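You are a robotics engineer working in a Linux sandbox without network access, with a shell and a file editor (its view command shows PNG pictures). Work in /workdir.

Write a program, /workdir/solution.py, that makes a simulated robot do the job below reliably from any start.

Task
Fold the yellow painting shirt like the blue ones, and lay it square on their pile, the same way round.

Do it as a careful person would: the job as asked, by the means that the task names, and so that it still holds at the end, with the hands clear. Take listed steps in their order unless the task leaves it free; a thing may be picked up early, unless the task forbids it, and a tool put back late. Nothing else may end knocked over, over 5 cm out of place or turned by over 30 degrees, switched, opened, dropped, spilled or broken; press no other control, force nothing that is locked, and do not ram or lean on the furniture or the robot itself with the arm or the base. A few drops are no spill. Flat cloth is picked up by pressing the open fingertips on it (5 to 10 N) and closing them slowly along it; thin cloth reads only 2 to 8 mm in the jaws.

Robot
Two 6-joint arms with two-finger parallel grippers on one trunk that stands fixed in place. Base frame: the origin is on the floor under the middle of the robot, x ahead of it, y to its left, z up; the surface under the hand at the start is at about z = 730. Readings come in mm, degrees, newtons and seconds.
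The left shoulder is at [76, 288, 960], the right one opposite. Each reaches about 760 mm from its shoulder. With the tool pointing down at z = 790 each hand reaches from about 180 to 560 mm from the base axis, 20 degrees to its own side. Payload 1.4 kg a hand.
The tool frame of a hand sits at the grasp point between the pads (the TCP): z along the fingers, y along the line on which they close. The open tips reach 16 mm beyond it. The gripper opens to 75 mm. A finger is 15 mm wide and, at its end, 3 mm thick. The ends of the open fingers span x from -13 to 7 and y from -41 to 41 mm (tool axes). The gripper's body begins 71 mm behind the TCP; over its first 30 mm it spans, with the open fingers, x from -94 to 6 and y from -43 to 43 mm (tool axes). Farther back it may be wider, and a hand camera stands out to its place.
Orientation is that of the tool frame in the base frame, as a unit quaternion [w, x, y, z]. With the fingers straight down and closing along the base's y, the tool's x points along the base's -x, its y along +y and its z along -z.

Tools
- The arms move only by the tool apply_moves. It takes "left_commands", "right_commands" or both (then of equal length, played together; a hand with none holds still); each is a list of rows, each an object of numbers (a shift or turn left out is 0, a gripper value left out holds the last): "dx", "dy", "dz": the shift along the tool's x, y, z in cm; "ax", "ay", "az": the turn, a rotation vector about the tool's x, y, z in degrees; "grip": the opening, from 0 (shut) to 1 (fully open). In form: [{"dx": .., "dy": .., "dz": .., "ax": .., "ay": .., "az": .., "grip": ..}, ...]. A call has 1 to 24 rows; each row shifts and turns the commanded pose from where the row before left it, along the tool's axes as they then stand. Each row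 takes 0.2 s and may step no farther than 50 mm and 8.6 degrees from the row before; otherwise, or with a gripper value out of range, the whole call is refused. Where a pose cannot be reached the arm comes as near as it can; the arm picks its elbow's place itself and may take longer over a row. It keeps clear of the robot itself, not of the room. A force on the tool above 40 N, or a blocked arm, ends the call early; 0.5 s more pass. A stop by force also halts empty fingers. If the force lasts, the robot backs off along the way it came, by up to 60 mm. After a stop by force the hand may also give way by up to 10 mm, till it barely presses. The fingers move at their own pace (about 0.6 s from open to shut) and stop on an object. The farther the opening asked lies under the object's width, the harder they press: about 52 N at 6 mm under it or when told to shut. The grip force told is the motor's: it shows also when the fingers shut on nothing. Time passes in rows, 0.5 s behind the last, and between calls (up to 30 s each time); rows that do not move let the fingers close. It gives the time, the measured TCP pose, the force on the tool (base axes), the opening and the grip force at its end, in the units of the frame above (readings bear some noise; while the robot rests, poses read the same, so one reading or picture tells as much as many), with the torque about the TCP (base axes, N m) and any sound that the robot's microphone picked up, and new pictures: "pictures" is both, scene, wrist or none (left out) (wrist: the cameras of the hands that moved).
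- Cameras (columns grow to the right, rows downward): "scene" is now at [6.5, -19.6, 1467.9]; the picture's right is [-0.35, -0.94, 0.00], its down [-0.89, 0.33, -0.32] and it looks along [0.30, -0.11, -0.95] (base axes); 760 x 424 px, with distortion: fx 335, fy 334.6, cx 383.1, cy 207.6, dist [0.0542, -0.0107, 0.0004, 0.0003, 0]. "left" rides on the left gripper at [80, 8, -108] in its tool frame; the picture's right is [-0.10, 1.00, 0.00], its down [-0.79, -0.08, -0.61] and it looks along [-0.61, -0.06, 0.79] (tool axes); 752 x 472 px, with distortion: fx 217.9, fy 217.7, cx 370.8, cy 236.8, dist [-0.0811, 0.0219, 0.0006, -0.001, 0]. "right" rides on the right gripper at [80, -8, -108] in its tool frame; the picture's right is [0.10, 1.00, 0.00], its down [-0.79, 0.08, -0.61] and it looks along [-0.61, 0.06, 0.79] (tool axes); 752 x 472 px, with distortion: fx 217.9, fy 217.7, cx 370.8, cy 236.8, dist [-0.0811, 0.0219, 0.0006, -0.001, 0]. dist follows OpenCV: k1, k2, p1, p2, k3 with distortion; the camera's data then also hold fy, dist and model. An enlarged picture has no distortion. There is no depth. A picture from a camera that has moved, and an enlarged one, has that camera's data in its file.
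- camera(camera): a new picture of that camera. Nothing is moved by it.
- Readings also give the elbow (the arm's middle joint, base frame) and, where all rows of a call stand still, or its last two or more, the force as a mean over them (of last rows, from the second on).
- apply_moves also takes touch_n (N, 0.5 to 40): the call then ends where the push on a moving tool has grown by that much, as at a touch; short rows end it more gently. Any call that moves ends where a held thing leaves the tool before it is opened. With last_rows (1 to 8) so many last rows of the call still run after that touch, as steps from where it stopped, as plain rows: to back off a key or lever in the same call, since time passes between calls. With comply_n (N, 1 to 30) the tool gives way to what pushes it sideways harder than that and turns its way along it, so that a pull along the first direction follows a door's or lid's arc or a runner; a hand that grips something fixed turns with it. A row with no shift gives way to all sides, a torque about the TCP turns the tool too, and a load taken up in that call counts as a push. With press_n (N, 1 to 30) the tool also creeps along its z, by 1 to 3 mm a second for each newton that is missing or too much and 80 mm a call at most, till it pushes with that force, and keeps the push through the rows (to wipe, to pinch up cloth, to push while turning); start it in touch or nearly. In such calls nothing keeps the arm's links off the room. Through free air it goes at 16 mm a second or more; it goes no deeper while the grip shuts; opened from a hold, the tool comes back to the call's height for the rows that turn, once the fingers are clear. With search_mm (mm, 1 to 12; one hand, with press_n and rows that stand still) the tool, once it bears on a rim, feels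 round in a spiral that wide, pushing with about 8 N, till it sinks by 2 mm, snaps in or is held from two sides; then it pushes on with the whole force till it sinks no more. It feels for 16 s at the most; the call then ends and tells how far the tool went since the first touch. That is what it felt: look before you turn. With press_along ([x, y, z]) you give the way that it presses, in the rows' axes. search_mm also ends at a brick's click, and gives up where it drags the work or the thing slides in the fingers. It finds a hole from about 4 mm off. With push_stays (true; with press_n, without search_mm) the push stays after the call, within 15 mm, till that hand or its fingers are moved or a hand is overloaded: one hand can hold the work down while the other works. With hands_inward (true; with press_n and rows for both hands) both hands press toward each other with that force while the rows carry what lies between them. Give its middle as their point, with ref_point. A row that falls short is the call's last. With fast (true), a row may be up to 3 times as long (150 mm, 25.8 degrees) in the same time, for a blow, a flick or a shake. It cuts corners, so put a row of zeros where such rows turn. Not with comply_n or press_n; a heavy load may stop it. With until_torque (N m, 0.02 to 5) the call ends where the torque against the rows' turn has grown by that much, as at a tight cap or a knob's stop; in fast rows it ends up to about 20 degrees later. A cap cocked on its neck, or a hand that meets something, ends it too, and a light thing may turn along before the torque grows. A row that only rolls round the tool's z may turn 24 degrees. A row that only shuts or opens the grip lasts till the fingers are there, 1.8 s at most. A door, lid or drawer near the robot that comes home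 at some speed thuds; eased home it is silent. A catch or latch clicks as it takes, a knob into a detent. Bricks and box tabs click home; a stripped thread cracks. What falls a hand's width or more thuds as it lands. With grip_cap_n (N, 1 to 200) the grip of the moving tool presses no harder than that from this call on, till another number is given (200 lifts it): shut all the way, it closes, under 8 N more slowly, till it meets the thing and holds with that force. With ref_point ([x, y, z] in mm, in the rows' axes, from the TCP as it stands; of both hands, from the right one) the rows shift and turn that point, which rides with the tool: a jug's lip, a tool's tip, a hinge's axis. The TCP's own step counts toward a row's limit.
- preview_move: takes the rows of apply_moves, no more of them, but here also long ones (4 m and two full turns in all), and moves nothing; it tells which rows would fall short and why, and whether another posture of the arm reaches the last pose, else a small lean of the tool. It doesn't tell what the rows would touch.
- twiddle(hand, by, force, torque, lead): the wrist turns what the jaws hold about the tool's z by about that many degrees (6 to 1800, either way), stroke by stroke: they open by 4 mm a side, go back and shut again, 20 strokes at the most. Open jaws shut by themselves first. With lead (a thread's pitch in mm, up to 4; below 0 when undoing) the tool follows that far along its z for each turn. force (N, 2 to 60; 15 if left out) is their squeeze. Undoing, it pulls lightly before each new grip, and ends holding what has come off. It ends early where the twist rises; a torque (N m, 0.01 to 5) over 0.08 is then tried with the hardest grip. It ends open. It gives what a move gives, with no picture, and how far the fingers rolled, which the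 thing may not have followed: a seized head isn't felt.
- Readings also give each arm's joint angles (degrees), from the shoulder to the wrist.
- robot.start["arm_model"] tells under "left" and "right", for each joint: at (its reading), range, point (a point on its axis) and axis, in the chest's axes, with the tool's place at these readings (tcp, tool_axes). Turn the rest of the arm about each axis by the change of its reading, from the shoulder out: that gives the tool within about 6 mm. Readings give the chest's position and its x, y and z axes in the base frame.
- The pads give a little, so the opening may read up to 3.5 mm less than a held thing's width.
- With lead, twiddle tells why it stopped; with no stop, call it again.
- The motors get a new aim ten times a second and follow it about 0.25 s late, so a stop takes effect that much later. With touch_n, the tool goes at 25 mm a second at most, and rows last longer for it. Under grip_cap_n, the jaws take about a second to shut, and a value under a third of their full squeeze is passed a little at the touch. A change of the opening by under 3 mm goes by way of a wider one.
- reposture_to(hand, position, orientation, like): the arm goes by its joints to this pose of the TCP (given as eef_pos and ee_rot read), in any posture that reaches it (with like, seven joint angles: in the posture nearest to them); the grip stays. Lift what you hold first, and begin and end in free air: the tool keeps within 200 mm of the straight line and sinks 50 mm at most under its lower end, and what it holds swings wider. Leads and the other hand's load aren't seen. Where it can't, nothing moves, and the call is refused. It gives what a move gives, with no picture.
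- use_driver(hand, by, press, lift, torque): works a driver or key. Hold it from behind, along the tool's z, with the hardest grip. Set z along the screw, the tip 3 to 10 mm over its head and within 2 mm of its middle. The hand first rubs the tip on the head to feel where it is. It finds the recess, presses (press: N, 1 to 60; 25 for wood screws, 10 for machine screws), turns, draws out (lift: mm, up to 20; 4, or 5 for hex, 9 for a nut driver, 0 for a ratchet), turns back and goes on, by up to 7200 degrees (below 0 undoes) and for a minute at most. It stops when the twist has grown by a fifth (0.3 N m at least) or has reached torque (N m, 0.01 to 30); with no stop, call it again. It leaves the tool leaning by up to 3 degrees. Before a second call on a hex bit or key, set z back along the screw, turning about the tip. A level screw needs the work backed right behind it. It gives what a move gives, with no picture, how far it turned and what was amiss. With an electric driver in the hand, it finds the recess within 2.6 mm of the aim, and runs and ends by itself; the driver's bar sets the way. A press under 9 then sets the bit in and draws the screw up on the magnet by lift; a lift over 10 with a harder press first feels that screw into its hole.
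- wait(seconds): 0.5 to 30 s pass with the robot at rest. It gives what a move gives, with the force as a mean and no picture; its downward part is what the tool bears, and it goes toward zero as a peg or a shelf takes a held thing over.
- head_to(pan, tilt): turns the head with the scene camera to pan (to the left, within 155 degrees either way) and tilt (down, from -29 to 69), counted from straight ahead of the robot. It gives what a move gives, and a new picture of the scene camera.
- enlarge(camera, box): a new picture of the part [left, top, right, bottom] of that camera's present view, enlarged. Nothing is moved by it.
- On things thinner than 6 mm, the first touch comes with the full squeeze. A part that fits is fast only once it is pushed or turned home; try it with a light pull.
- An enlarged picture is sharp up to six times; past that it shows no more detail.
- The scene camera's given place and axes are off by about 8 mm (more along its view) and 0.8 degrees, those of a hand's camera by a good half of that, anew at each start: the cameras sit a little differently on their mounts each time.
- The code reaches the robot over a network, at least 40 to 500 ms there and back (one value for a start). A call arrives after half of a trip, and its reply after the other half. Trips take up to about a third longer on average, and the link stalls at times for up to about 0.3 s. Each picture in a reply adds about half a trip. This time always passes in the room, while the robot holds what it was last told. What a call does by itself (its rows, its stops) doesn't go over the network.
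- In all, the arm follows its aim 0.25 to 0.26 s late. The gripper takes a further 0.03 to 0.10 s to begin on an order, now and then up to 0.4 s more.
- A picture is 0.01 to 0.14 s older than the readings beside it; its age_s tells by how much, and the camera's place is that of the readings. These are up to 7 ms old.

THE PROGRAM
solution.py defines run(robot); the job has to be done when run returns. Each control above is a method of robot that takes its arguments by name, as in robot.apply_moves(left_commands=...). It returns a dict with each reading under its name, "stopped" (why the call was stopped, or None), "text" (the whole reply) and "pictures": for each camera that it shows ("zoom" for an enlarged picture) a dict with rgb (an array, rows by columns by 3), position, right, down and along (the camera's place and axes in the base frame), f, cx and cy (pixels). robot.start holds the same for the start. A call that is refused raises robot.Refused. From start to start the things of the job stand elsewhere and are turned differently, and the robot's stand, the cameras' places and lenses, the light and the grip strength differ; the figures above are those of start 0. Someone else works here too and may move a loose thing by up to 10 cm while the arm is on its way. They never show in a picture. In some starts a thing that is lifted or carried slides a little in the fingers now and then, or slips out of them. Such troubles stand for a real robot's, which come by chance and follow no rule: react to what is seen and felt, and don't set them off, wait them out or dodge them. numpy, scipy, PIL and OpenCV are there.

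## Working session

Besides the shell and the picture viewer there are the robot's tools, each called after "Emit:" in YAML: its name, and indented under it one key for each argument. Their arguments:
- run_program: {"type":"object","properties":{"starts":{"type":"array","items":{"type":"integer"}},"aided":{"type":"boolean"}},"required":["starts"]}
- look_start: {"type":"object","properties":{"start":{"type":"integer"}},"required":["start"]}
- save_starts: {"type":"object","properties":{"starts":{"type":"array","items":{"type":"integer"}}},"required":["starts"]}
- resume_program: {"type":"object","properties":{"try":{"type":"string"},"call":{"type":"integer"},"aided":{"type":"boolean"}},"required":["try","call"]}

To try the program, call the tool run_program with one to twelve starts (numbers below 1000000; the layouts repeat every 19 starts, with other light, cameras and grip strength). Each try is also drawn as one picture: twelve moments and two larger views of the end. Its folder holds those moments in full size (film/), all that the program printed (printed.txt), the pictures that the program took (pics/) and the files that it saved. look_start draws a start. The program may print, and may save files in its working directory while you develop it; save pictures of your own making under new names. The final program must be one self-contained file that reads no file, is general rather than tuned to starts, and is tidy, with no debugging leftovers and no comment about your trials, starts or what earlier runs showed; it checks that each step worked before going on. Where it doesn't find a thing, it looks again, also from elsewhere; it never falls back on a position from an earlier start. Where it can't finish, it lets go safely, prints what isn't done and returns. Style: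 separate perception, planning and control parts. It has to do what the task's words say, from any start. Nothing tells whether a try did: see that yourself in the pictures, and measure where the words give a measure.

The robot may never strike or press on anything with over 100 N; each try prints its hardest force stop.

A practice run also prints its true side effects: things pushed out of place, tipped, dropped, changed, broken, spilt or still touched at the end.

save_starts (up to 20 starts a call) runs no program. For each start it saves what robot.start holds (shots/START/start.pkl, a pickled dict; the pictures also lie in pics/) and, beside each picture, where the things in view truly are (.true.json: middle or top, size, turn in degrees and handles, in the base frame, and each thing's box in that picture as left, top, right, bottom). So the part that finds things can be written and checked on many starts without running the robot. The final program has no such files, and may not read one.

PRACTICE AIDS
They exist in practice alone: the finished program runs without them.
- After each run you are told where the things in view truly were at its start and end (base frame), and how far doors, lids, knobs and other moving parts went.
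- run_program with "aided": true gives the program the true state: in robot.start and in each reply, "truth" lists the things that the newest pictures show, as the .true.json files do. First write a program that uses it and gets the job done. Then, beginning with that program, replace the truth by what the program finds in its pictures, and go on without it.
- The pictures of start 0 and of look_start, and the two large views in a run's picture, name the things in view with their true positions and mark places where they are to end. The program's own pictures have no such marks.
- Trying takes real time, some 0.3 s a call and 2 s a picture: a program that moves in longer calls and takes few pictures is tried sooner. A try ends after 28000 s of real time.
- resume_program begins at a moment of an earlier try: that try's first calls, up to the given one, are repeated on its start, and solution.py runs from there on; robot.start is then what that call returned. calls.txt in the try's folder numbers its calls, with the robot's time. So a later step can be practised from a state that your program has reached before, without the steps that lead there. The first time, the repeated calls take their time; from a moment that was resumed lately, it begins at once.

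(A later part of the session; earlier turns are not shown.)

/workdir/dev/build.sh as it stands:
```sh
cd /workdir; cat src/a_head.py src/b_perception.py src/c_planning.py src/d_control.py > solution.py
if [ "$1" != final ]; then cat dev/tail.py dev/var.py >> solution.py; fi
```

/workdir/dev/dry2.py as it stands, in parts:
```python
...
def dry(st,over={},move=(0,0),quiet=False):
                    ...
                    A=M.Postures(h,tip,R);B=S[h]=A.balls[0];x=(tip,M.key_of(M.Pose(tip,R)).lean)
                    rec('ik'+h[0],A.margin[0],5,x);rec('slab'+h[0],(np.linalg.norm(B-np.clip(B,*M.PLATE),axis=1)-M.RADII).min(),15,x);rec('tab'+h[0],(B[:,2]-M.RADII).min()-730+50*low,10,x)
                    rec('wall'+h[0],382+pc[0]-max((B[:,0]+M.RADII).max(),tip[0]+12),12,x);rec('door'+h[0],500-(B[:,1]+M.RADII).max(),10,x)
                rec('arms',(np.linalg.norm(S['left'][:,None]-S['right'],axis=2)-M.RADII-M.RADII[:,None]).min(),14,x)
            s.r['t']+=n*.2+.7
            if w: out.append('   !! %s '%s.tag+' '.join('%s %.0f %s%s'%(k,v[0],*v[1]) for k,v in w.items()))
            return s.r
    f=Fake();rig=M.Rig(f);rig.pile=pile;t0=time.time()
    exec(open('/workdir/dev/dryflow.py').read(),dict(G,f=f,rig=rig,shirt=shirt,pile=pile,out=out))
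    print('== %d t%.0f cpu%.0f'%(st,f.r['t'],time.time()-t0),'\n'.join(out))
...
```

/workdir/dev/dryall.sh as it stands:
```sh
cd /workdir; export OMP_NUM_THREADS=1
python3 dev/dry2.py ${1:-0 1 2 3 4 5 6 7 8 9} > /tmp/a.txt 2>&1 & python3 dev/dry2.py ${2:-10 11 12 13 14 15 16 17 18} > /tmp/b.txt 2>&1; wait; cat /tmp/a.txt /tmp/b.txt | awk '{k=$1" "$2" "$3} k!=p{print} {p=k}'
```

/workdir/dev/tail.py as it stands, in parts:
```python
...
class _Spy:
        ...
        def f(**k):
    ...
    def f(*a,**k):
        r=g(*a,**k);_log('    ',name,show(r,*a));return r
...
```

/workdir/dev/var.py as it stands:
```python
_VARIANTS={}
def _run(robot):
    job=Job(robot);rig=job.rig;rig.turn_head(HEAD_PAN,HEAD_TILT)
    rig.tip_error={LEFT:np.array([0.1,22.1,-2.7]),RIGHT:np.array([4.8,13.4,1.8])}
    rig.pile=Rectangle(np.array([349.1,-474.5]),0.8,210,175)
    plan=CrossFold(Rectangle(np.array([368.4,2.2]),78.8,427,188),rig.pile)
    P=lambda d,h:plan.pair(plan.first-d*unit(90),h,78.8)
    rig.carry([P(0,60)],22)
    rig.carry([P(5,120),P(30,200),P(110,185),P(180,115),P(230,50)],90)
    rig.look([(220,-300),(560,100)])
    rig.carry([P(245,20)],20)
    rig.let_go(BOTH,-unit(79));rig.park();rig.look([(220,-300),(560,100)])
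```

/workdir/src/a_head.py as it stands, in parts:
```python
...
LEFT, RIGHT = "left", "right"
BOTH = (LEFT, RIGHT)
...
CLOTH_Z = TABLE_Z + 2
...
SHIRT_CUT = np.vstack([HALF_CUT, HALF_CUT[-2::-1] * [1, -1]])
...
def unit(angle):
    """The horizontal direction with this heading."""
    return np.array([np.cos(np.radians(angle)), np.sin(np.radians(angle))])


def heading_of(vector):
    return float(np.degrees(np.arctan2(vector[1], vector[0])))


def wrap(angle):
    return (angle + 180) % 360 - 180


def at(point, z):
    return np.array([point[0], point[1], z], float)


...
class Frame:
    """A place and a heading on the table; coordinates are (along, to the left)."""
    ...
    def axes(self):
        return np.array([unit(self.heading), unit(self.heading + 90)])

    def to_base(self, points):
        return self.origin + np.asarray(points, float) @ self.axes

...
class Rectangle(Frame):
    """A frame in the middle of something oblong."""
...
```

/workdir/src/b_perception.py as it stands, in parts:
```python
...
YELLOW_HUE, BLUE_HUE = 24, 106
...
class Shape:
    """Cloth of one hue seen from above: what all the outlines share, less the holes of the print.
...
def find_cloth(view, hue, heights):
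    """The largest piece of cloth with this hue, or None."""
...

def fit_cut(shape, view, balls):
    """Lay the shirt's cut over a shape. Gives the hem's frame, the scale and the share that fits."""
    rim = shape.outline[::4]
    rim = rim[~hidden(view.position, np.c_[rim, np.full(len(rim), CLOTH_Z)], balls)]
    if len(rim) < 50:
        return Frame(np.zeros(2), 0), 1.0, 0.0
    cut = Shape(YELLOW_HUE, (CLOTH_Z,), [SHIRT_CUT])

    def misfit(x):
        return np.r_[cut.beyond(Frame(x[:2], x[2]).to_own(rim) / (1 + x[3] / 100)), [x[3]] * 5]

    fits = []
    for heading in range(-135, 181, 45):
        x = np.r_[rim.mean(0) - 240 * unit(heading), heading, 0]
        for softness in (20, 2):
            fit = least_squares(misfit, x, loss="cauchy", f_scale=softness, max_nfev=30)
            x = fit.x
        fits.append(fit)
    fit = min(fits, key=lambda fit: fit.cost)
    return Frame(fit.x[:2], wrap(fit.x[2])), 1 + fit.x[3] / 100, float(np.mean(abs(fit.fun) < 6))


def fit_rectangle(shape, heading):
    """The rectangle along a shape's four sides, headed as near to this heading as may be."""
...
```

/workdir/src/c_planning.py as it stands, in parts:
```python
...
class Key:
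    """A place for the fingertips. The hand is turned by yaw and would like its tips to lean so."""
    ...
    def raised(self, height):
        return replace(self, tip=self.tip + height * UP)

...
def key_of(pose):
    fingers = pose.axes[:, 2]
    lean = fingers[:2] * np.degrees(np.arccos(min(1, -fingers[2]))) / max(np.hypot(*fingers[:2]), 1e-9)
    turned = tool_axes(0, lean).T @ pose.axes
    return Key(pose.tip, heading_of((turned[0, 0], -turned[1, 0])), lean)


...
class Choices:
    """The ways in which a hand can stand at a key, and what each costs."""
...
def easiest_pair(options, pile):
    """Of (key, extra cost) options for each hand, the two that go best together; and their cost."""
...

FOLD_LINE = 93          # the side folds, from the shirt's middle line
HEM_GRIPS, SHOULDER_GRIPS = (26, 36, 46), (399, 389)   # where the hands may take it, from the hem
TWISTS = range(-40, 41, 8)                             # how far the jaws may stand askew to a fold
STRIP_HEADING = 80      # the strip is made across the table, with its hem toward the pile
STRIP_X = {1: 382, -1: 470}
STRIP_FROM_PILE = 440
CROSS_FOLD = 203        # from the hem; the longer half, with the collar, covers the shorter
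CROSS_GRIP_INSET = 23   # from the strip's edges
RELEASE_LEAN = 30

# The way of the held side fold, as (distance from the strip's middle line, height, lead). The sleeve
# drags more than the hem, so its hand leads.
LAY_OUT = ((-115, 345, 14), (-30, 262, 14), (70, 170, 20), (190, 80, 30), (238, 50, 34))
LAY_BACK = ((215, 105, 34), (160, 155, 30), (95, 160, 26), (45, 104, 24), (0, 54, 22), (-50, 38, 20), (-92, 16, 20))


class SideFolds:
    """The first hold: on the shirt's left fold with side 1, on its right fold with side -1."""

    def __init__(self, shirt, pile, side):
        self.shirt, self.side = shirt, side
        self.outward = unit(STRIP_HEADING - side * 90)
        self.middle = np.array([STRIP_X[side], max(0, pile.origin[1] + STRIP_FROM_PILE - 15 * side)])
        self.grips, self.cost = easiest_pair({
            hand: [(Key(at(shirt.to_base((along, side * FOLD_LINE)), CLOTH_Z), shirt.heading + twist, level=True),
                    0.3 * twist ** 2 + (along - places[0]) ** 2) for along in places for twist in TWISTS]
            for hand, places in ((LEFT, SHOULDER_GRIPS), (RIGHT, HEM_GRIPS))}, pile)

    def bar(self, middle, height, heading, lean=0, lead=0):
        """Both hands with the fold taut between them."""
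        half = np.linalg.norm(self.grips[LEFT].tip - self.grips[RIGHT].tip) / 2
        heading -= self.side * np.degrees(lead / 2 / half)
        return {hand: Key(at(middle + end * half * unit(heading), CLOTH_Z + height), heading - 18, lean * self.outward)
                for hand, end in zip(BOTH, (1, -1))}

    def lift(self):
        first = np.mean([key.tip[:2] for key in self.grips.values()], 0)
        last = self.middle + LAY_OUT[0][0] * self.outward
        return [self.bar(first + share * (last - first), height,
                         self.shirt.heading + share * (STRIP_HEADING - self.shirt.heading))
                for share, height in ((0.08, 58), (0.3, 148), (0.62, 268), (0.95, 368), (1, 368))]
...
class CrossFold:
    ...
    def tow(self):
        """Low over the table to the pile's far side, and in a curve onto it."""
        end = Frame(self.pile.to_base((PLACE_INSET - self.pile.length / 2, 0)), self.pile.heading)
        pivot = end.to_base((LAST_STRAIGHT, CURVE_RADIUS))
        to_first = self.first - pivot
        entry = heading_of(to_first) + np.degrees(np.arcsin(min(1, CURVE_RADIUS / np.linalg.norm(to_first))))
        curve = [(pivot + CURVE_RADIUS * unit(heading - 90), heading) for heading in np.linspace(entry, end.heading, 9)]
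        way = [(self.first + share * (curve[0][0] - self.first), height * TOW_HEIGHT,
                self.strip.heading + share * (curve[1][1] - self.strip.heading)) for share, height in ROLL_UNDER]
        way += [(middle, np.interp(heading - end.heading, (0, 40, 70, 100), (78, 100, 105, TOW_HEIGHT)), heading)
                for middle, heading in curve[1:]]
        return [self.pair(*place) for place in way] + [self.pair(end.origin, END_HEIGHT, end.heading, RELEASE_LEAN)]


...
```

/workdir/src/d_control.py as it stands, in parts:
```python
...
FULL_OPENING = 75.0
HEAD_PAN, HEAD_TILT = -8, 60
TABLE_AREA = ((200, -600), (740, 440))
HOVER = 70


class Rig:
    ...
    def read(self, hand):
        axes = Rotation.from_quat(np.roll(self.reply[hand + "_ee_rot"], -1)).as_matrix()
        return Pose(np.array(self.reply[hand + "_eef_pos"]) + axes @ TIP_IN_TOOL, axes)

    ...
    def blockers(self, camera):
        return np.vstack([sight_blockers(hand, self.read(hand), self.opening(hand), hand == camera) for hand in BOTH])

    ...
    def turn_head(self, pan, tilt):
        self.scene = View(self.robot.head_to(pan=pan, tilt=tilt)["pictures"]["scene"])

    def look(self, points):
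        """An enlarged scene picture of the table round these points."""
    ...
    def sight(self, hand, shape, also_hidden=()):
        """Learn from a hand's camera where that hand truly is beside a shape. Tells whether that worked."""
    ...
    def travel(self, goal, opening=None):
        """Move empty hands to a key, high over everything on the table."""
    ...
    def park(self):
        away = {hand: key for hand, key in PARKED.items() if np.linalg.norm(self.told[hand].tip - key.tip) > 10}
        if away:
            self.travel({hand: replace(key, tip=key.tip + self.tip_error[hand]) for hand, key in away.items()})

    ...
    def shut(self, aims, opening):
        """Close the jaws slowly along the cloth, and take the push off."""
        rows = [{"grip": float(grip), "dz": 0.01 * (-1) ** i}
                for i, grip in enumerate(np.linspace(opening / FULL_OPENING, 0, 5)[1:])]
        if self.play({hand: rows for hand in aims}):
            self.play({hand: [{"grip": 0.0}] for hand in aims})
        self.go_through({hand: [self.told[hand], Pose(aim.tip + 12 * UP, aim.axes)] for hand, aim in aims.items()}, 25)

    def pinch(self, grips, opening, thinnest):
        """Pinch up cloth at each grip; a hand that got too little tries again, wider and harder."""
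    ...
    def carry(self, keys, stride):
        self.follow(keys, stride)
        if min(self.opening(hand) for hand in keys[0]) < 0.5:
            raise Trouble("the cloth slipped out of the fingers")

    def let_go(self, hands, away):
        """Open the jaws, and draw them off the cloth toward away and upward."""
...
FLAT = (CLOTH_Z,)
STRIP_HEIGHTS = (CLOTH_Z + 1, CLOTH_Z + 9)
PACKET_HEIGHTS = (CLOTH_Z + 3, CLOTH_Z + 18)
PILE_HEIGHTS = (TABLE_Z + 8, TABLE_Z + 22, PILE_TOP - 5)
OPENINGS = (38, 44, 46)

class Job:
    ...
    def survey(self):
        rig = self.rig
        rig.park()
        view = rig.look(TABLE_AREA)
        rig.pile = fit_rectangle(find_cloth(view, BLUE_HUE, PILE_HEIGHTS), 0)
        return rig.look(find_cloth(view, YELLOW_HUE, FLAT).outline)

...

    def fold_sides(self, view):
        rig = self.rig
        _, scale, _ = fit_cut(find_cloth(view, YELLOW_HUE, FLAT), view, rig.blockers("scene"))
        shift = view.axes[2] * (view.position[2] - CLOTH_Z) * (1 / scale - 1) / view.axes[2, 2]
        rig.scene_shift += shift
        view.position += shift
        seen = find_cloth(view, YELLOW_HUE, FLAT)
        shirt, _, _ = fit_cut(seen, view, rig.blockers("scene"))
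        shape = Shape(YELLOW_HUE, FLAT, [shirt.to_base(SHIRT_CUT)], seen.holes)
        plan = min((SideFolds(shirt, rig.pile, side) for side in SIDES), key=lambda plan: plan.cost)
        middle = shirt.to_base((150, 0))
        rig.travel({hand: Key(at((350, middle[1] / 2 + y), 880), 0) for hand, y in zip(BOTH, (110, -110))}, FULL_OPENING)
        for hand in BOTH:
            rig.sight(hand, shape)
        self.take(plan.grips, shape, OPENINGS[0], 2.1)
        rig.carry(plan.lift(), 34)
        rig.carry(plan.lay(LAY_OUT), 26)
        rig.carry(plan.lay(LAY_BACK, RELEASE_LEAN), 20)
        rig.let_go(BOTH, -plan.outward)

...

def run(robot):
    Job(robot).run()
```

View /workdir/pics/m.png

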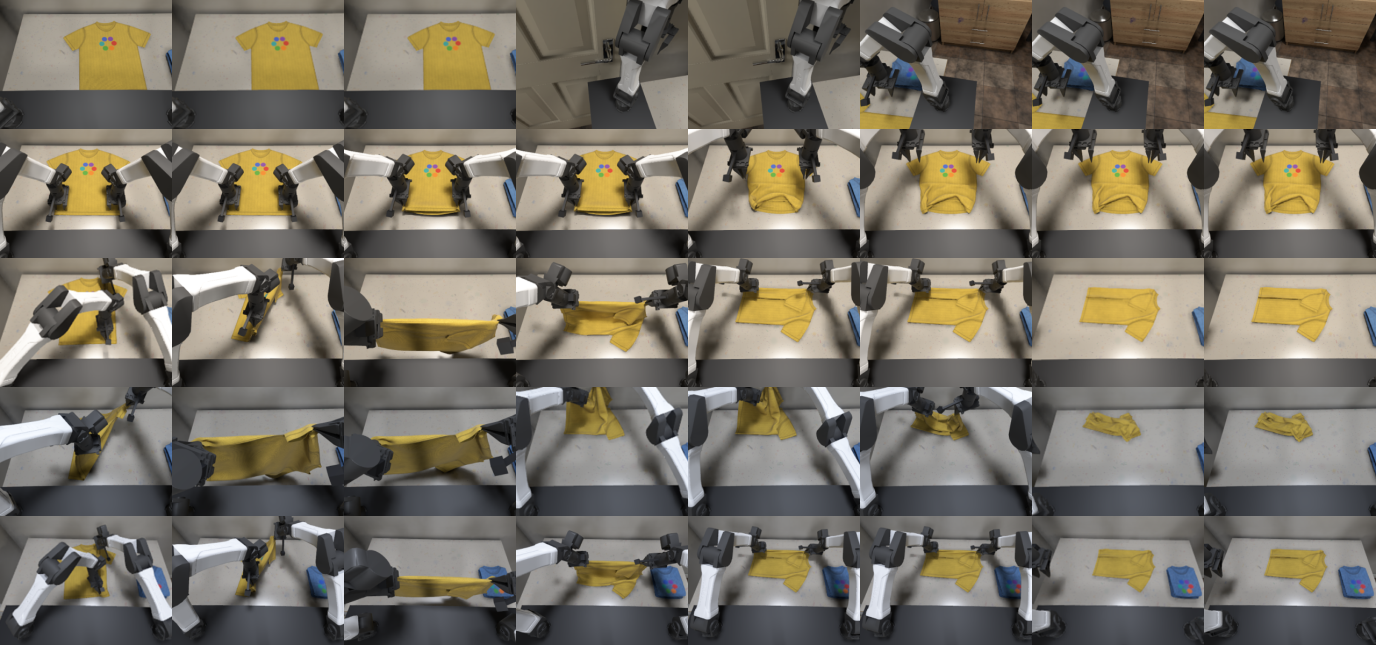

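```bash
cd /workdir && cp -r src src_F && python3 - <<'EOF'
s=open('src/c_planning.py').read()
a=s.index("FOLD_LINE = 93")
s=s[:a]+'''FOLD_LINE = 93          # the side folds, from the shirt's middle line
TWISTS = range(-40, 41, 8)   # how far the jaws may stand askew to a fold
RELEASE_LEAN = 30

HEM_GRIPS, SHOULDER_GRIPS = (26, 36, 46), (399, 389, 379)   # where the hands may take the fold, from the hem
FIRST_FOLD_PLACE = Frame(np.array([590.0, 50]), -84)
LAY_OUT = ((-375, 345), (-295, 262), (-200, 170), (-90, 80), (-30, 35), (0, 14))
CARRY_TWIST = 8


class FirstFold:
    """The shirt is lifted by its right fold line and laid out face down, with that side on top."""

    def __init__(self, shirt, pile):
        self.shirt = shirt
        self.outward = unit(FIRST_FOLD_PLACE.heading + 90)
        self.grips, self.cost = easiest_pair({
            hand: [(Key(at(shirt.to_base((along, -FOLD_LINE)), CLOTH_Z), shirt.heading + twist, level=True),
                    0.3 * twist ** 2 + (along - places[0]) ** 2) for along in places for twist in TWISTS]
            for hand, places in ((LEFT, HEM_GRIPS), (RIGHT, SHOULDER_GRIPS))}, pile)

    def bar(self, middle, height, heading):
        """Both hands with the fold taut between them."""
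        half = np.linalg.norm(self.grips[LEFT].tip - self.grips[RIGHT].tip) / 2
        twists = {hand: key.yaw - self.shirt.heading for hand, key in self.grips.items()}
        twists = {LEFT: twists[LEFT] / 2, RIGHT: max(twists[RIGHT] / 2, CARRY_TWIST)}
        return {hand: Key(at(middle + end * half * unit(heading), CLOTH_Z + height), heading + twists[hand])
                for hand, end in zip(BOTH, (-1, 1))}

    def lift(self):
        first = np.mean([key.tip[:2] for key in self.grips.values()], 0)
        last = FIRST_FOLD_PLACE.to_base((0, LAY_OUT[0][0]))
        return [self.bar(first + share * (last - first), height,
                         self.shirt.heading + share * (FIRST_FOLD_PLACE.heading - self.shirt.heading))
                for share, height in ((0.08, 58), (0.3, 148), (0.62, 268), (0.95, 368), (1, 368))]

    def lay(self):
        return [self.bar(FIRST_FOLD_PLACE.to_base((0, distance)), height, FIRST_FOLD_PLACE.heading)
                for distance, height in LAY_OUT]


# The cut as it lies after the first fold, and on it the grips at the hem's corner and the sleeve's tip.
HALF_FOLDED_CUT = np.vstack([[(0, FOLD_LINE - 4), (428, FOLD_LINE - 4)], SHIRT_CUT[5:]])
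FLAP_GRIPS = {LEFT: (27, -151), RIGHT: (334, -236)}
SECOND_LINE = 93
ARCH = 0.85


class SecondFold:
    """The other side is taken by hem and sleeve and turned over onto the back."""

    def __init__(self, shirt, pile):
        self.shirt = shirt
        self.outward = unit(shirt.heading + 90)
        self.grips, self.cost = easiest_pair({
            hand: [(Key(at(shirt.to_base(place), CLOTH_Z), shirt.heading + 90 + twist, level=True), 0.3 * twist ** 2)
                   for twist in TWISTS] for hand, place in FLAP_GRIPS.items()}, pile)

    def turned(self, hand, angle):
        along, across = FLAP_GRIPS[hand]
        radius = -across - SECOND_LINE
        place = self.shirt.to_base((along, -SECOND_LINE - radius * unit(angle)[0]))
        return Key(at(place, CLOTH_Z + 8 + angle / 18 + ARCH * (radius - 12) * unit(angle)[1]), self.grips[hand].yaw,
                   -RELEASE_LEAN * angle / 180 * self.outward)

    def lay(self):
        return [{hand: self.turned(hand, angle) for hand in BOTH} for angle in range(30, 181, 15)]


SHOULDER_INSET = (26, 24)   # from the strip's end and from its sides
TOP_LENGTH = 222
CROSS_HEIGHT = 190
CROSS_YAWS = (0, 90, 180, 270)
PACKET_PLACE = Frame(np.array([450.0, -110]), 84)   # the middle of its fold, and the way to its collar


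class CrossFold:
    """The strip is taken by its shoulders and its upper half turned over onto the lower."""

    def __init__(self, strip, pile):
        self.strip = strip
        self.first = strip.to_base((strip.length / 2 - SHOULDER_INSET[0], 0))
        self.radius = TOP_LENGTH - SHOULDER_INSET[0]
        self.turn = wrap(PACKET_PLACE.heading - 180 - strip.heading)
        self.outward = unit(PACKET_PLACE.heading)
        pairs = []
        for sides in ((1, -1), (-1, 1)):
            options = {}
            for hand, side in zip(BOTH, sides):
                tip = at(self.first + side * (strip.width / 2 - SHOULDER_INSET[1]) * strip.axes[1], CLOTH_Z + 2)
                keys = [(Key(tip, wrap(strip.heading + yaw + twist), level=True), twist)
                        for yaw in CROSS_YAWS for twist in TWISTS[1:-1]]
                options[hand] = [(key, 0.5 * twist ** 2 + Choices(hand, self.carried(key, 1, self.radius, 30), pile).costs.min())
                                 for key, twist in keys]
            pairs.append(easiest_pair(options, pile))
        self.grips, self.cost = min(pairs, key=lambda pair: pair[1])

    def carried(self, grip, share, distance, height):
        middle = self.first + share * (PACKET_PLACE.origin - self.first) + distance * self.outward
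        bar = Frame(middle, share * self.turn)
        return Key(at(bar.to_base(grip.tip[:2] - self.first), CLOTH_Z + height), grip.yaw + bar.heading,
                   -RELEASE_LEAN * distance / self.radius * self.outward, firmness=0.5)

    def lay(self):
        way = [(0.15, 0, 50), (0.7, -25, 0.65 * CROSS_HEIGHT), (1, -10, CROSS_HEIGHT)]
        way += [(1, self.radius * unit(angle)[1], 30 + (CROSS_HEIGHT - 30) * unit(angle)[0]) for angle in range(15, 91, 15)]
        return [{hand: self.carried(grip, *place) for hand, grip in self.grips.items()} for place in way]


SPINE_INSET = (16, 24)   # from the packet's fold and from its sides
SPINE_LEAN = 6
PLACE_INSET = 10
LAST_STRAIGHT, CURVE_RADIUS = 70, 180
TOW_HEIGHTS = ((0, 35, 65, 90), (80, 96, 92, 50))
OVERSTEER = 15
END_HEIGHT = 66


class Tow:
    """The packet is taken by its fold, drawn low over the table and in a curve up onto the pile."""

    def __init__(self, packet, pile):
        self.packet = packet
        self.first = packet.to_base((SPINE_INSET[0] - packet.length / 2, 0))
        self.grips, self.cost = easiest_pair({
            hand: [(Key(tip, packet.heading - 90 + twist, SPINE_LEAN * packet.axes[0], level=True), 0.6 * twist ** 2)
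                   for twist in TWISTS] for hand, tip in self.tips(self.first, 2, packet.heading).items()}, pile)

    def tips(self, middle, height, heading):
        to_left = (self.packet.width / 2 - SPINE_INSET[1]) * unit(heading + 90)
        return {LEFT: at(middle + to_left, CLOTH_Z + height), RIGHT: at(middle - to_left, CLOTH_Z + height)}

    def pair(self, middle, height, heading):
        """Both hands as they took the packet, carried along with its fold."""
        turn = Frame(np.zeros(2), heading - self.packet.heading)
        return {hand: Key(tip, self.grips[hand].yaw + turn.heading,
                          turn.to_base(self.grips[hand].lean) + 20 * unit(heading))
                for hand, tip in self.tips(middle, height, heading).items()}

    def onto(self, pile):
        end = Frame(pile.to_base((PLACE_INSET - pile.length / 2, 0)), pile.heading)
        pivot = end.to_base((LAST_STRAIGHT, CURVE_RADIUS))
        to_first = self.first - pivot
        entry = heading_of(to_first) + np.degrees(np.arcsin(min(1, CURVE_RADIUS / np.linalg.norm(to_first))))
        curve = [(pivot + CURVE_RADIUS * unit(end.heading + turn - 90), np.interp(turn, *TOW_HEIGHTS),
                  end.heading + turn - OVERSTEER) for turn in range(90, -1, -15)]
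        way = [(self.first + share * (curve[0][0] - self.first), 40,
                self.packet.heading + share * (end.heading + 90 - self.packet.heading)) for share in (0.1, 0.5)]
        return [self.pair(*place) for place in way + curve + [(end.origin, END_HEIGHT, end.heading)]]
'''
s=s.replace('''        to_first = self.first - pivot
        entry = heading_of(to_first) + np.degrees(np.arcsin(min(1, CURVE_RADIUS / np.linalg.norm(to_first))))
''','')
open('src/c_planning.py','w').write(s)

s=open('src/b_perception.py').read()
s=s.replace("def fit_cut(shape, view, balls):","def fit_cut(outline, shape, view, balls):").replace("cut = Shape(YELLOW_HUE, (CLOTH_Z,), [SHIRT_CUT])","cut = Shape(YELLOW_HUE, (CLOTH_Z,), [outline])")
open('src/b_perception.py','w').write(s)

s=open('src/d_control.py').read()
a=s.index("    def fold_sides");b=s.index("def run(robot)")
s=s[:a]+'''    def fold_first_side(self, view):
        rig = self.rig
        _, scale, _ = fit_cut(SHIRT_CUT, find_cloth(view, YELLOW_HUE, FLAT), view, rig.blockers("scene"))
        shift = view.axes[2] * (view.position[2] - CLOTH_Z) * (1 / scale - 1) / view.axes[2, 2]
        rig.scene_shift += shift
        view.position += shift
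        seen = find_cloth(view, YELLOW_HUE, FLAT)
        shirt, _, _ = fit_cut(SHIRT_CUT, seen, view, rig.blockers("scene"))
        shape = Shape(YELLOW_HUE, FLAT, [shirt.to_base(SHIRT_CUT)], seen.holes)
        plan = FirstFold(shirt, rig.pile)
        middle = shirt.to_base((150, 0))
        rig.travel({hand: Key(at((350, middle[1] / 2 + y), 880), 0) for hand, y in zip(BOTH, (110, -110))}, FULL_OPENING)
        for hand in BOTH:
            rig.sight(hand, shape)
        self.take(plan.grips, shape, OPENINGS[0], 2.1)
        rig.carry(plan.lift(), 34)
        rig.carry(plan.lay(), 26)
        rig.let_go(BOTH, plan.outward)

    def fold_second_side(self, view):
        rig = self.rig
        shape = find_cloth(view, YELLOW_HUE, (CLOTH_Z, CLOTH_Z + 4))
        plan = SecondFold(fit_cut(HALF_FOLDED_CUT, shape, view, rig.blockers("scene"))[0], rig.pile)
        self.take(plan.grips, shape, OPENINGS[1], 1.2)
        rig.carry(plan.lay(), 26)
        rig.let_go(BOTH, plan.outward)

    def fold_across(self, view):
        rig = self.rig
        shape = find_cloth(view, YELLOW_HUE, STRIP_HEIGHTS)
        plan = CrossFold(fit_rectangle(shape, -90), rig.pile)
        self.take(plan.grips, shape, OPENINGS[2], 2.5)
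        rig.carry(plan.lay(), 26)
        rig.let_go(BOTH, plan.outward)

    def stack(self, view):
        rig = self.rig
        shape = find_cloth(view, YELLOW_HUE, PACKET_HEIGHTS)
        blue = find_cloth(rig.look(rig.pile.origin + [[-130], [130]]), BLUE_HUE, PILE_HEIGHTS)
        pile = fit_rectangle(blue, 0)
        rig.travel({RIGHT: Key(at(pile.origin, 900), -40)}, FULL_OPENING)
        before = rig.tip_error[RIGHT]
        rig.sight(RIGHT, blue)
        at_pile, rig.tip_error[RIGHT] = rig.tip_error[RIGHT], before
        plan = Tow(fit_rectangle(shape, 90), pile)
        self.take(plan.grips, shape, OPENINGS[3], 2.5)
        pile.origin = pile.origin + (rig.tip_error[RIGHT] - at_pile)[:2]
        way = plan.onto(pile)
        for part in (way[:5], way[5:8], way[8:]):
            rig.carry(part, 22)
            rig.look(part[-1][RIGHT].tip[:2] + [[-200, -120], [260, 340]])
        rig.let_go(BOTH, -unit(pile.heading))

    def run(self):
        self.rig.turn_head(HEAD_PAN, HEAD_TILT)
        for step in (self.fold_first_side, self.fold_second_side, self.fold_across, self.stack)[STEPS]:
            step(self.survey())
        self.survey()


STEPS = slice(0, 4)


'''+s[b:]
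s=s.replace("OPENINGS = (38, 44, 46)","OPENINGS = (38, 36, 40, 46)").replace('"dz": 0.01 * (-1) ** i','"dz": WIGGLE * (-1) ** i').replace("HOVER = 70","HOVER = 70\nWIGGLE = 0.12")
open('src/d_control.py','w').write(s)
EOF
echo "_VARIANTS={}" > dev/var.py
cat > dev/dryflow.py <<'EOF'
plan=FirstFold(shirt,pile)
out.append('A%d %s'%(plan.cost,[int(round(k.yaw-shirt.heading)) for k in plan.grips.values()]))
def take(g): rig.travel({h:k.raised(HOVER) for h,k in g.items()},40);rig.pinch(g,40,2)
def leans(): out[0]+=' '+''.join(str(key_of(rig.told[h]).lean.round().astype(int)) for h in BOTH)
def show(n,c): out[0]+=' | %s%d %s'%(n,c.cost,''.join('(%d %d %s)'%(k.tip[0],k.yaw,k.lean.round().astype(int)) for k in c.grips.values()))
f.tag='park';rig.park()
f.tag='look';rig.travel({hand: Key(at((350, shirt.origin[1] / 2 + y), 880), 0) for hand, y in zip(BOTH, (110, -110))})
f.tag='take1';take(plan.grips)
f.tag='lift';rig.carry(plan.lift(),34);f.tag='out';rig.carry(plan.lay(),26);leans()
f.tag='letgo1';rig.let_go(BOTH,plan.outward);f.tag='park1';rig.park()
half=Frame(FIRST_FOLD_PLACE.to_base((-212,-93)),FIRST_FOLD_PLACE.heading)
for n,c in ((2,SecondFold(half,pile)),(3,CrossFold(Rectangle(half.to_base((216,0)),half.heading,432,182),pile))) if ALL else ():
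    show('',c);f.tag='take%d'%n;take(c.grips);f.tag='lay%d'%n;rig.carry(c.lay(),26);leans();f.tag='letgo%d'%n;rig.let_go(BOTH,c.outward);f.tag='park%d'%n;rig.park()
f.tag='pile';rig.travel({RIGHT: Key(at(pile.origin, 900), -40)})
c=Tow(Rectangle(PACKET_PLACE.to_base((111,0)),PACKET_PLACE.heading,222,184),pile);show('T',c)
f.tag='take4';take(c.grips);f.tag='tow';rig.carry(c.onto(pile),22);leans()
f.tag='letgo4';rig.let_go(BOTH,-unit(0));f.tag='park4';rig.park()
EOF
sed -i "s/pile=pile,out=out))/pile=pile,out=out,ALL=st in(3,8)))/" dev/dry2.py; sh dev/dryall.sh "0 3 5 16" "8 13 17 12"
```

```text
== 0 t57 cpu16 A584 [24, 0] [ 5 -3][16  4] | T942 (384 2 [40  7])(519 -30 [ 30 -11]) [-11 -66][ 11 -35]
   !! take4 arms 13 [ 499. -110.  704.][ 26. -13.]
   !! tow ikl 5 [ 206. -415.  798.][-11. -66.]
   !! letgo4 ikl 4 [ 196. -415.  798.][-15. -67.]
== 3 t100 cpu29 A435 [8, 16] [4 1][16  4] | 28 (327 6 [0 0])(275 6 [-12  -1]) [-16  -2][15 10] | 802 (451 -76 [  8 -31])(584 80 [ 5 28]) [ 25 -35][33  8] | T942 (384 2 [40  7])(519 -30 [ 30 -11]) [ 13 -63][  3 -32]
   !! take1 arms 12 [656. -85. 802.][39. 10.]
   !! take4 arms 13 [ 499. -110.  704.][ 26. -13.]
   !! tow tabl 2 [ 397. -394.  825.][ 35. -72.] ikl 5 [ 397. -394.  825.][ 35. -72.]
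   !! tow ikl 1 [ 371. -409.  818.][ 30. -73.] tabl -1 [ 352. -415.  814.][ 24. -76.] slabl 13 [ 371. -409.  818.][ 30. -73.]
   !! letgo4 ikl 5 [ 253. -415.  798.][ 12. -63.]
== 5 t58 cpu16 A2658 [24, 24] [ 5 -3][15  5] | T942 (384 2 [40  7])(519 -30 [ 30 -11]) [ 34 -44][  9 -30]
   !! take1 tabr 6 [643.  28. 729.][38. 21.]
   !! take4 arms 13 [ 499. -110.  704.][ 26. -13.]
== 16 t57 cpu18 A411 [0, 8] [4 0][16  4] | T942 (384 2 [40  7])(519 -30 [ 30 -11]) [ 34 -44][  9 -30]
   !! take4 arms 13 [ 499. -110.  704.][ 26. -13.]
== 8 t100 cpu29 A444 [8, 16] [4 1][16  4] | 28 (327 6 [0 0])(275 6 [-12  -1]) [-16  -2][15 10] | 802 (451 -76 [  8 -31])(584 80 [ 5 28]) [ 25 -35][33  8] | T942 (384 2 [40  7])(519 -30 [ 30 -11]) [ 15 -50][  2 -36]
   !! take4 arms 13 [ 499. -110.  704.][ 26. -13.]
== 13 t58 cpu15 A894 [16, 16] [ 5 -3][16  4] | T942 (384 2 [40  7])(519 -30 [ 30 -11]) [-16 -59][-19 -13]
   !! take4 arms 13 [ 499. -110.  704.][ 26. -13.]
== 17 t57 cpu15 A1186 [16, 24] [ 5 -3][15  5] | T942 (384 2 [40  7])(519 -30 [ 30 -11]) [ 15 -46][ -2 -34]
   !! take4 arms 13 [ 499. -110.  704.][ 26. -13.]
== 12 t57 cpu17 A466 [24, 8] [ 5 -3][16  4] | T942 (384 2 [40  7])(519 -30 [ 30 -11]) [ 13 -63][  3 -32]
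   !! take4 arms 13 [ 499. -110.  704.][ 26. -13.]
   !! tow tabl 2 [ 397. -394.  825.][ 35. -72.] ikl 5 [ 397. -394.  825.][ 35. -72.]
   !! tow ikl 1 [ 371. -409.  818.][ 30. -73.] tabl -1 [ 352. -415.  814.][ 24. -76.] slabl 13 [ 371. -409.  818.][ 30. -73.]
   !! letgo4 ikl 5 [ 253. -415.  798.][ 12. -63.]
```

```bash
cd /workdir && ls && wc -l src/* dev/* && cat src/a_head.py src/b_perception.py
```

```text
dev
pics
runs
shots
solution.py
src
src_F
start0
   97 src/a_head.py
  237 src/b_perception.py
  365 src/c_planning.py
  269 src/d_control.py
    2 dev/build.sh
   26 dev/cal.py
   36 dev/camerr.py
   34 dev/dry.py
   39 dev/dry2.py
    2 dev/dryall.sh
   17 dev/dryflow.py
   14 dev/e1.py
   30 dev/e2.py
   50 dev/e3.py
   52 dev/e4.py
   16 dev/e5.py
   28 dev/e6.py
   27 dev/ik.py
   23 dev/kin.py
   80 dev/lib0.py
   13 dev/m.py
    7 dev/mod.py
   10 dev/o.py
    2 dev/pick.sh
   92 dev/plan0.py
   16 dev/selfc.py
   21 dev/selffit.py
   56 dev/tail.py
    8 dev/tr.py
    1 dev/var.py
   23 dev/vis.py
   13 dev/z.py
 1706 total
"""Fold the yellow shirt like the blue ones and lay it square on their pile.

The job takes three holds:
1. Both hands lift the shirt by one side fold and lay it down to and fro, which
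   leaves a strip, face up, with both sides and sleeves underneath.
2. Both hands lift the strip by its middle and lay it down doubled: the packet.
3. The right hand takes the packet by its fold and draws it onto the pile.

Lengths are in mm and angles in degrees, in the base frame unless said otherwise.
"""
from dataclasses import dataclass, field, replace

import cv2
import numpy as np
from scipy import ndimage
from scipy.optimize import least_squares
from scipy.spatial.transform import Rotation, Slerp

LEFT, RIGHT = "left", "right"
BOTH = (LEFT, RIGHT)

TABLE_Z = 730.0
CLOTH_Z = TABLE_Z + 2
PILE_TOP = TABLE_Z + 42

# The plate that carries the arms, as two opposite corners.
PLATE = np.array([[-60.0, -400.0, 868.0], [160.0, 400.0, 893.0]])

# The left half of the shirt's cut: distance from the hem, distance from the middle line.
HALF_CUT = np.array([(0, 166.5), (264, 166.5), (248, 204), (340, 262), (400, 163),
                     (436, 70), (451, 54), (439, 32), (435, 0)])
SHIRT_CUT = np.vstack([HALF_CUT, HALF_CUT[-2::-1] * [1, -1]])


class Trouble(Exception):
    """A step did not come out as it should."""


# ======================================================================================
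# Geometry
# ======================================================================================

def unit(angle):
    """The horizontal direction with this heading."""
    return np.array([np.cos(np.radians(angle)), np.sin(np.radians(angle))])


def heading_of(vector):
    return float(np.degrees(np.arctan2(vector[1], vector[0])))


def wrap(angle):
    return (angle + 180) % 360 - 180


def at(point, z):
    return np.array([point[0], point[1], z], float)


@dataclass
class Frame:
    """A place and a heading on the table; coordinates are (along, to the left)."""
    origin: np.ndarray
    heading: float

    @property
    def axes(self):
        return np.array([unit(self.heading), unit(self.heading + 90)])

    def to_base(self, points):
        return self.origin + np.asarray(points, float) @ self.axes

    def to_own(self, points):
        return (np.asarray(points, float) - self.origin) @ self.axes.T


@dataclass
class Rectangle(Frame):
    """A frame in the middle of something oblong."""
    length: float
    width: float


TIP_IN_TOOL = np.array([-3.0, 0.0, 16.0])


@dataclass
class Pose:
    """The point between the fingertips, and the tool's axes as columns."""
    tip: np.ndarray
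    axes: np.ndarray

    @property
    def tcp(self):
        return self.tip - self.axes @ TIP_IN_TOOL


# ======================================================================================
# Perception
# ======================================================================================

YELLOW_HUE, BLUE_HUE = 24, 106
HUE_SPREAD = {YELLOW_HUE: 7, BLUE_HUE: 10}


class View:
    """A picture together with its camera."""

    def __init__(self, picture):
        self.rgb = np.ascontiguousarray(picture["rgb"], np.uint8)
        self.position = np.array(picture["position"], float)
        self.axes = np.array([picture[name] for name in ("right", "down", "along")], float)
        self.matrix = np.array([[picture["f"], 0, picture["cx"]],
                                [0, picture.get("fy", picture["f"]), picture["cy"]], [0, 0, 1]])
        self.distortion = np.array(picture.get("dist", np.zeros(5)), float)

    def rays(self, pixels):
        flat = cv2.undistortPointsIter(np.asarray(pixels, float).reshape(-1, 1, 2), self.matrix,
                                       self.distortion, None, None, (3, 50, 1e-8))[:, 0]
        rays = np.c_[flat, np.ones(len(flat))] @ self.axes
        return rays / np.linalg.norm(rays, axis=1, keepdims=True)

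    def pixels(self, points):
        own = (np.asarray(points, float) - self.position) @ self.axes.T
        return cv2.projectPoints(own, np.zeros(3), np.zeros(3), self.matrix, self.distortion)[0][:, 0]

    def on_level(self, pixels, z):
        return hit_level(self.position, self.rays(pixels), z)

    def colour_edges(self, hue):
        """The closed edges, in pixels, of all cloth with this hue."""
        fine = cv2.resize(cv2.GaussianBlur(self.rgb, (3, 3), 0.6), None, fx=2, fy=2)
        hsv = cv2.cvtColor(fine, cv2.COLOR_RGB2HSV).astype(np.int16)
        saturation = hsv[..., 1] * (abs(hsv[..., 0] - hue) <= HUE_SPREAD[hue]) * (hsv[..., 2] > 16)
        strong = saturation[(saturation > 80) & (hsv[..., 2] > 70)]
        limit = 0.58 * np.percentile(strong, 70) if len(strong) else 255
        mask = cv2.medianBlur((saturation > limit).astype(np.uint8), 5)
        contours = cv2.findContours(mask, cv2.RETR_LIST, cv2.CHAIN_APPROX_NONE)[0]
        return [contour[::2, 0] / 2 - 0.25 for contour in contours if len(contour) > 60]


def hit_level(position, rays, z):
    """Where rays from this position come down to the height z."""
    return position[:2] + rays[:, :2] * (z - position[2]) / np.minimum(rays[:, 2:], -0.02)


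def hidden(position, points, balls):
    """Which points the plate, or any of the balls (x, y, z, radius), hides from this position."""
    lines = points - position
    with np.errstate(divide="ignore", invalid="ignore"):
        shares = (PLATE[:, None] + [[[-12]], [[12]]] - position) / lines
    behind_plate = np.maximum(shares.min(0).max(1), 0) < np.minimum(shares.max(0).min(1), 1)
    centres = balls[:, :3] - position
    share = np.clip(lines @ centres.T / (lines ** 2).sum(1, keepdims=True), 0, 1)
    miss = np.linalg.norm(share[..., None] * lines[:, None] - centres, axis=2)
    return behind_plate | (miss < balls[:, 3]).any(1)


def area_of(outline):
    return cv2.contourArea(np.asarray(outline, np.float32))


class Shape:
    """Cloth of one hue seen from above: what all the outlines share, less the holes of the print.

    Its rim may lie at any of the heights; the print lies at the last of them.
    """

    MARGIN = 150

    def __init__(self, hue, heights, outlines, holes=()):
        self.hue, self.heights, self.holes = hue, heights, holes
        self.corner = np.floor(outlines[0].min(0)) - self.MARGIN
        self.size = (np.ptp(outlines[0], axis=0) + 2 * self.MARGIN).astype(int)[::-1]
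        self.grid = np.min([self.draw([outline]) for outline in outlines], 0)
        self.area = float(self.grid.sum())
        self.rim_field = self.distance_field(self.grid)
        self.print_field = self.distance_field(1 - self.draw(holes))
        rims = cv2.findContours(self.grid, cv2.RETR_EXTERNAL, cv2.CHAIN_APPROX_NONE)[0]
        self.outline = max(rims, key=len)[:, 0] + self.corner if rims else outlines[0]

    def draw(self, outlines):
        grid = np.zeros(self.size, np.uint8)
        if len(outlines):
            cv2.fillPoly(grid, [np.round(line - self.corner).astype(np.int32) for line in outlines], 1)
        return grid

    @staticmethod
    def distance_field(grid):
        outside = cv2.distanceTransform(1 - grid, cv2.DIST_L2, 5)
        inside = cv2.distanceTransform(grid, cv2.DIST_L2, 5)
        return cv2.GaussianBlur(np.clip(outside - inside, -400, 400), (0, 0), 1.0)

    def read(self, distances, points):
        return ndimage.map_coordinates(distances, (points - self.corner).T[::-1], output=float,
                                       order=1, mode="nearest")

    def beyond(self, points):
        """How far points lie outside the rim; below zero inside."""
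        return self.read(self.rim_field, points)

    def miss(self, position, rays):
        """By how much rays miss the nearest edge of the colour, be it rim or print."""
        rim = np.min([self.beyond(hit_level(position, rays, z)) for z in self.heights], 0)
        dots = self.read(self.print_field, hit_level(position, rays, self.heights[-1]))
        return np.maximum(rim, dots)

    @property
    def print_middle(self):
        if not self.holes:
            return None
        return np.average([hole.mean(0) for hole in self.holes], 0, [area_of(h) for h in self.holes])


def find_cloth(view, hue, heights):
    """The largest piece of cloth with this hue, or None."""
    edges = sorted(view.colour_edges(hue), key=area_of)
    if not edges or area_of(edges[-1]) < 800:
        return None
    rim = edges.pop()
    holes = [view.on_level(edge, heights[-1]) for edge in edges
             if cv2.pointPolygonTest(rim.astype(np.float32), edge.mean(0), True) > 12]
    return Shape(hue, heights, [view.on_level(rim, z) for z in heights],
                 [hole for hole in holes if area_of(hole) > 150])


def fit_cut(outline, shape, view, balls):
    """Lay the shirt's cut over a shape. Gives the hem's frame, the scale and the share that fits."""
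    rim = shape.outline[::4]
    rim = rim[~hidden(view.position, np.c_[rim, np.full(len(rim), CLOTH_Z)], balls)]
    if len(rim) < 50:
        return Frame(np.zeros(2), 0), 1.0, 0.0
    cut = Shape(YELLOW_HUE, (CLOTH_Z,), [outline])

    def misfit(x):
        return np.r_[cut.beyond(Frame(x[:2], x[2]).to_own(rim) / (1 + x[3] / 100)), [x[3]] * 5]

    fits = []
    for heading in range(-135, 181, 45):
        x = np.r_[rim.mean(0) - 240 * unit(heading), heading, 0]
        for softness in (20, 2):
            fit = least_squares(misfit, x, loss="cauchy", f_scale=softness, max_nfev=30)
            x = fit.x
        fits.append(fit)
    fit = min(fits, key=lambda fit: fit.cost)
    return Frame(fit.x[:2], wrap(fit.x[2])), 1 + fit.x[3] / 100, float(np.mean(abs(fit.fun) < 6))


def fit_rectangle(shape, heading):
    """The rectangle along a shape's four sides, headed as near to this heading as may be."""
    body = cv2.morphologyEx(shape.grid, cv2.MORPH_OPEN, cv2.getStructuringElement(cv2.MORPH_ELLIPSE, (61, 61)))
    middle, _, turn = cv2.minAreaRect(cv2.findNonZero(body if body.any() else shape.grid))
    frame = Frame(shape.corner + middle, heading + (turn - heading + 45) % 90 - 45)

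    def misfit(x):
        return (abs(Frame(x[:2], x[2]).to_own(shape.outline)) - x[3:] / 2).max(1)

    x = np.r_[frame.origin, frame.heading, 2 * np.percentile(abs(frame.to_own(shape.outline)), 90, axis=0)]
    x = least_squares(misfit, x, loss="cauchy", f_scale=5).x
    return Rectangle(x[:2], x[2], x[3], x[4])


def camera_shift(view, read, opening):
    """How far a hand's camera sits from its stated place, in tool axes, told by the open fingertips."""
    tips = np.array([read.tcp + read.axes @ [4.4, side * (opening / 2 + 2.3), 16] for side in (-1, 1)])
    seen = []
    for column, row in view.pixels(tips).astype(int):
        patch = cv2.GaussianBlur(view.rgb[row - 30:row + 42, column - 38:column + 38].max(2), (3, 3), 0)
        finger, behind = np.percentile(patch, (4, 50))
        _, labels = cv2.connectedComponents((patch < finger + 0.35 * (behind - finger)).astype(np.uint8))
        rising = labels[-1][labels[-1] > 0]
        if not len(rising):
            return None
        rows, columns = np.nonzero(labels == np.bincount(rising).argmax())
        if rows.min() == 0:
            return None
        seen.append([column - 38 + columns[rows <= rows.min() + 2].mean(), row - 30 + rows.min()])
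    across = [np.eye(3) - np.outer(ray, ray) for ray in view.rays(seen)]
    shift = np.linalg.solve(sum(across) + 0.02 * np.eye(3),
                            sum(a @ (tip - view.position) for a, tip in zip(across, tips)))
    return read.axes.T @ shift if np.linalg.norm(shift) < 22 else None


def has_moved(view, shape):
    """Whether cloth of the shape's hue shows beside it. What hides a part of it does no harm."""
    edges = [edge for edge in view.colour_edges(shape.hue) if area_of(edge) > 400]
    if not edges:
        return False
    rays = view.rays(np.vstack(edges))
    beyond = np.min([shape.beyond(hit_level(view.position, rays, z)) for z in shape.heights], 0)
    return np.mean((beyond > 8) & (beyond < 130)) > 0.08


def locate_hand(view, guess, shape, balls, with_tilt):
    """The true pose of a hand, from where its camera sees a known shape; and the share that fits.

    Only a flat shape tells height and tilt; without with_tilt these stay as guessed.
    """
    edges = view.colour_edges(shape.hue)
    if not edges:
        return guess, 0.0
    pixels = np.vstack(edges)[::2]
    rays = view.rays(pixels)
    ground = hit_level(view.position, rays, shape.heights[0])
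    usable = ((pixels > 3).all(1) & (pixels < np.array(view.rgb.shape[1::-1]) - 4).all(1)
              & (rays[:, 2] < -0.25) & (shape.beyond(ground) < 140)
              & ~hidden(view.position, np.c_[ground, np.full(len(ground), shape.heights[0])], balls))
    rays = rays[usable]
    if len(rays) < 60:
        return guess, 0.0
    weights = np.minimum(1, 1.3 * -rays[:, 2]) ** 1.5
    doubt = np.array([30, 30, 12, 4, 4, 4] if with_tilt else [30, 30, 0.3, 0.05, 0.05, 1.5])
    grain = 2 if with_tilt else 4

    def misfit(x):
        turn = Rotation.from_rotvec(x[3:], degrees=True).as_matrix()
        return weights * shape.miss(guess.tip + x[:3] + turn @ (view.position - guess.tip), rays @ turn.T)

    def softened(x, softness):
        misses = misfit(x)
        return np.r_[misses / np.sqrt(softness ** 2 + misses ** 2), x / doubt]

    shifts = [np.array([dx, dy, 0, 0, 0, 0.0]) for dx in range(-108, 109, 12) for dy in range(-108, 109, 12)]
    fits = []
    for x in [np.zeros(6)] + sorted(shifts, key=lambda x: (softened(x, 8) ** 2).sum())[:3]:
        for softness in (4 * grain, 2 * grain, grain):
            fit = least_squares(softened, x + 0.01, args=(softness,), x_scale=doubt / 4, max_nfev=25)
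            x = fit.x
        fits.append(fit)
    x = min(fits, key=lambda fit: fit.cost).x
    true = Pose(guess.tip + x[:3], Rotation.from_rotvec(x[3:], degrees=True).as_matrix() @ guess.axes)
    return true, float(np.mean(abs(misfit(x)) < 2 * grain))
```

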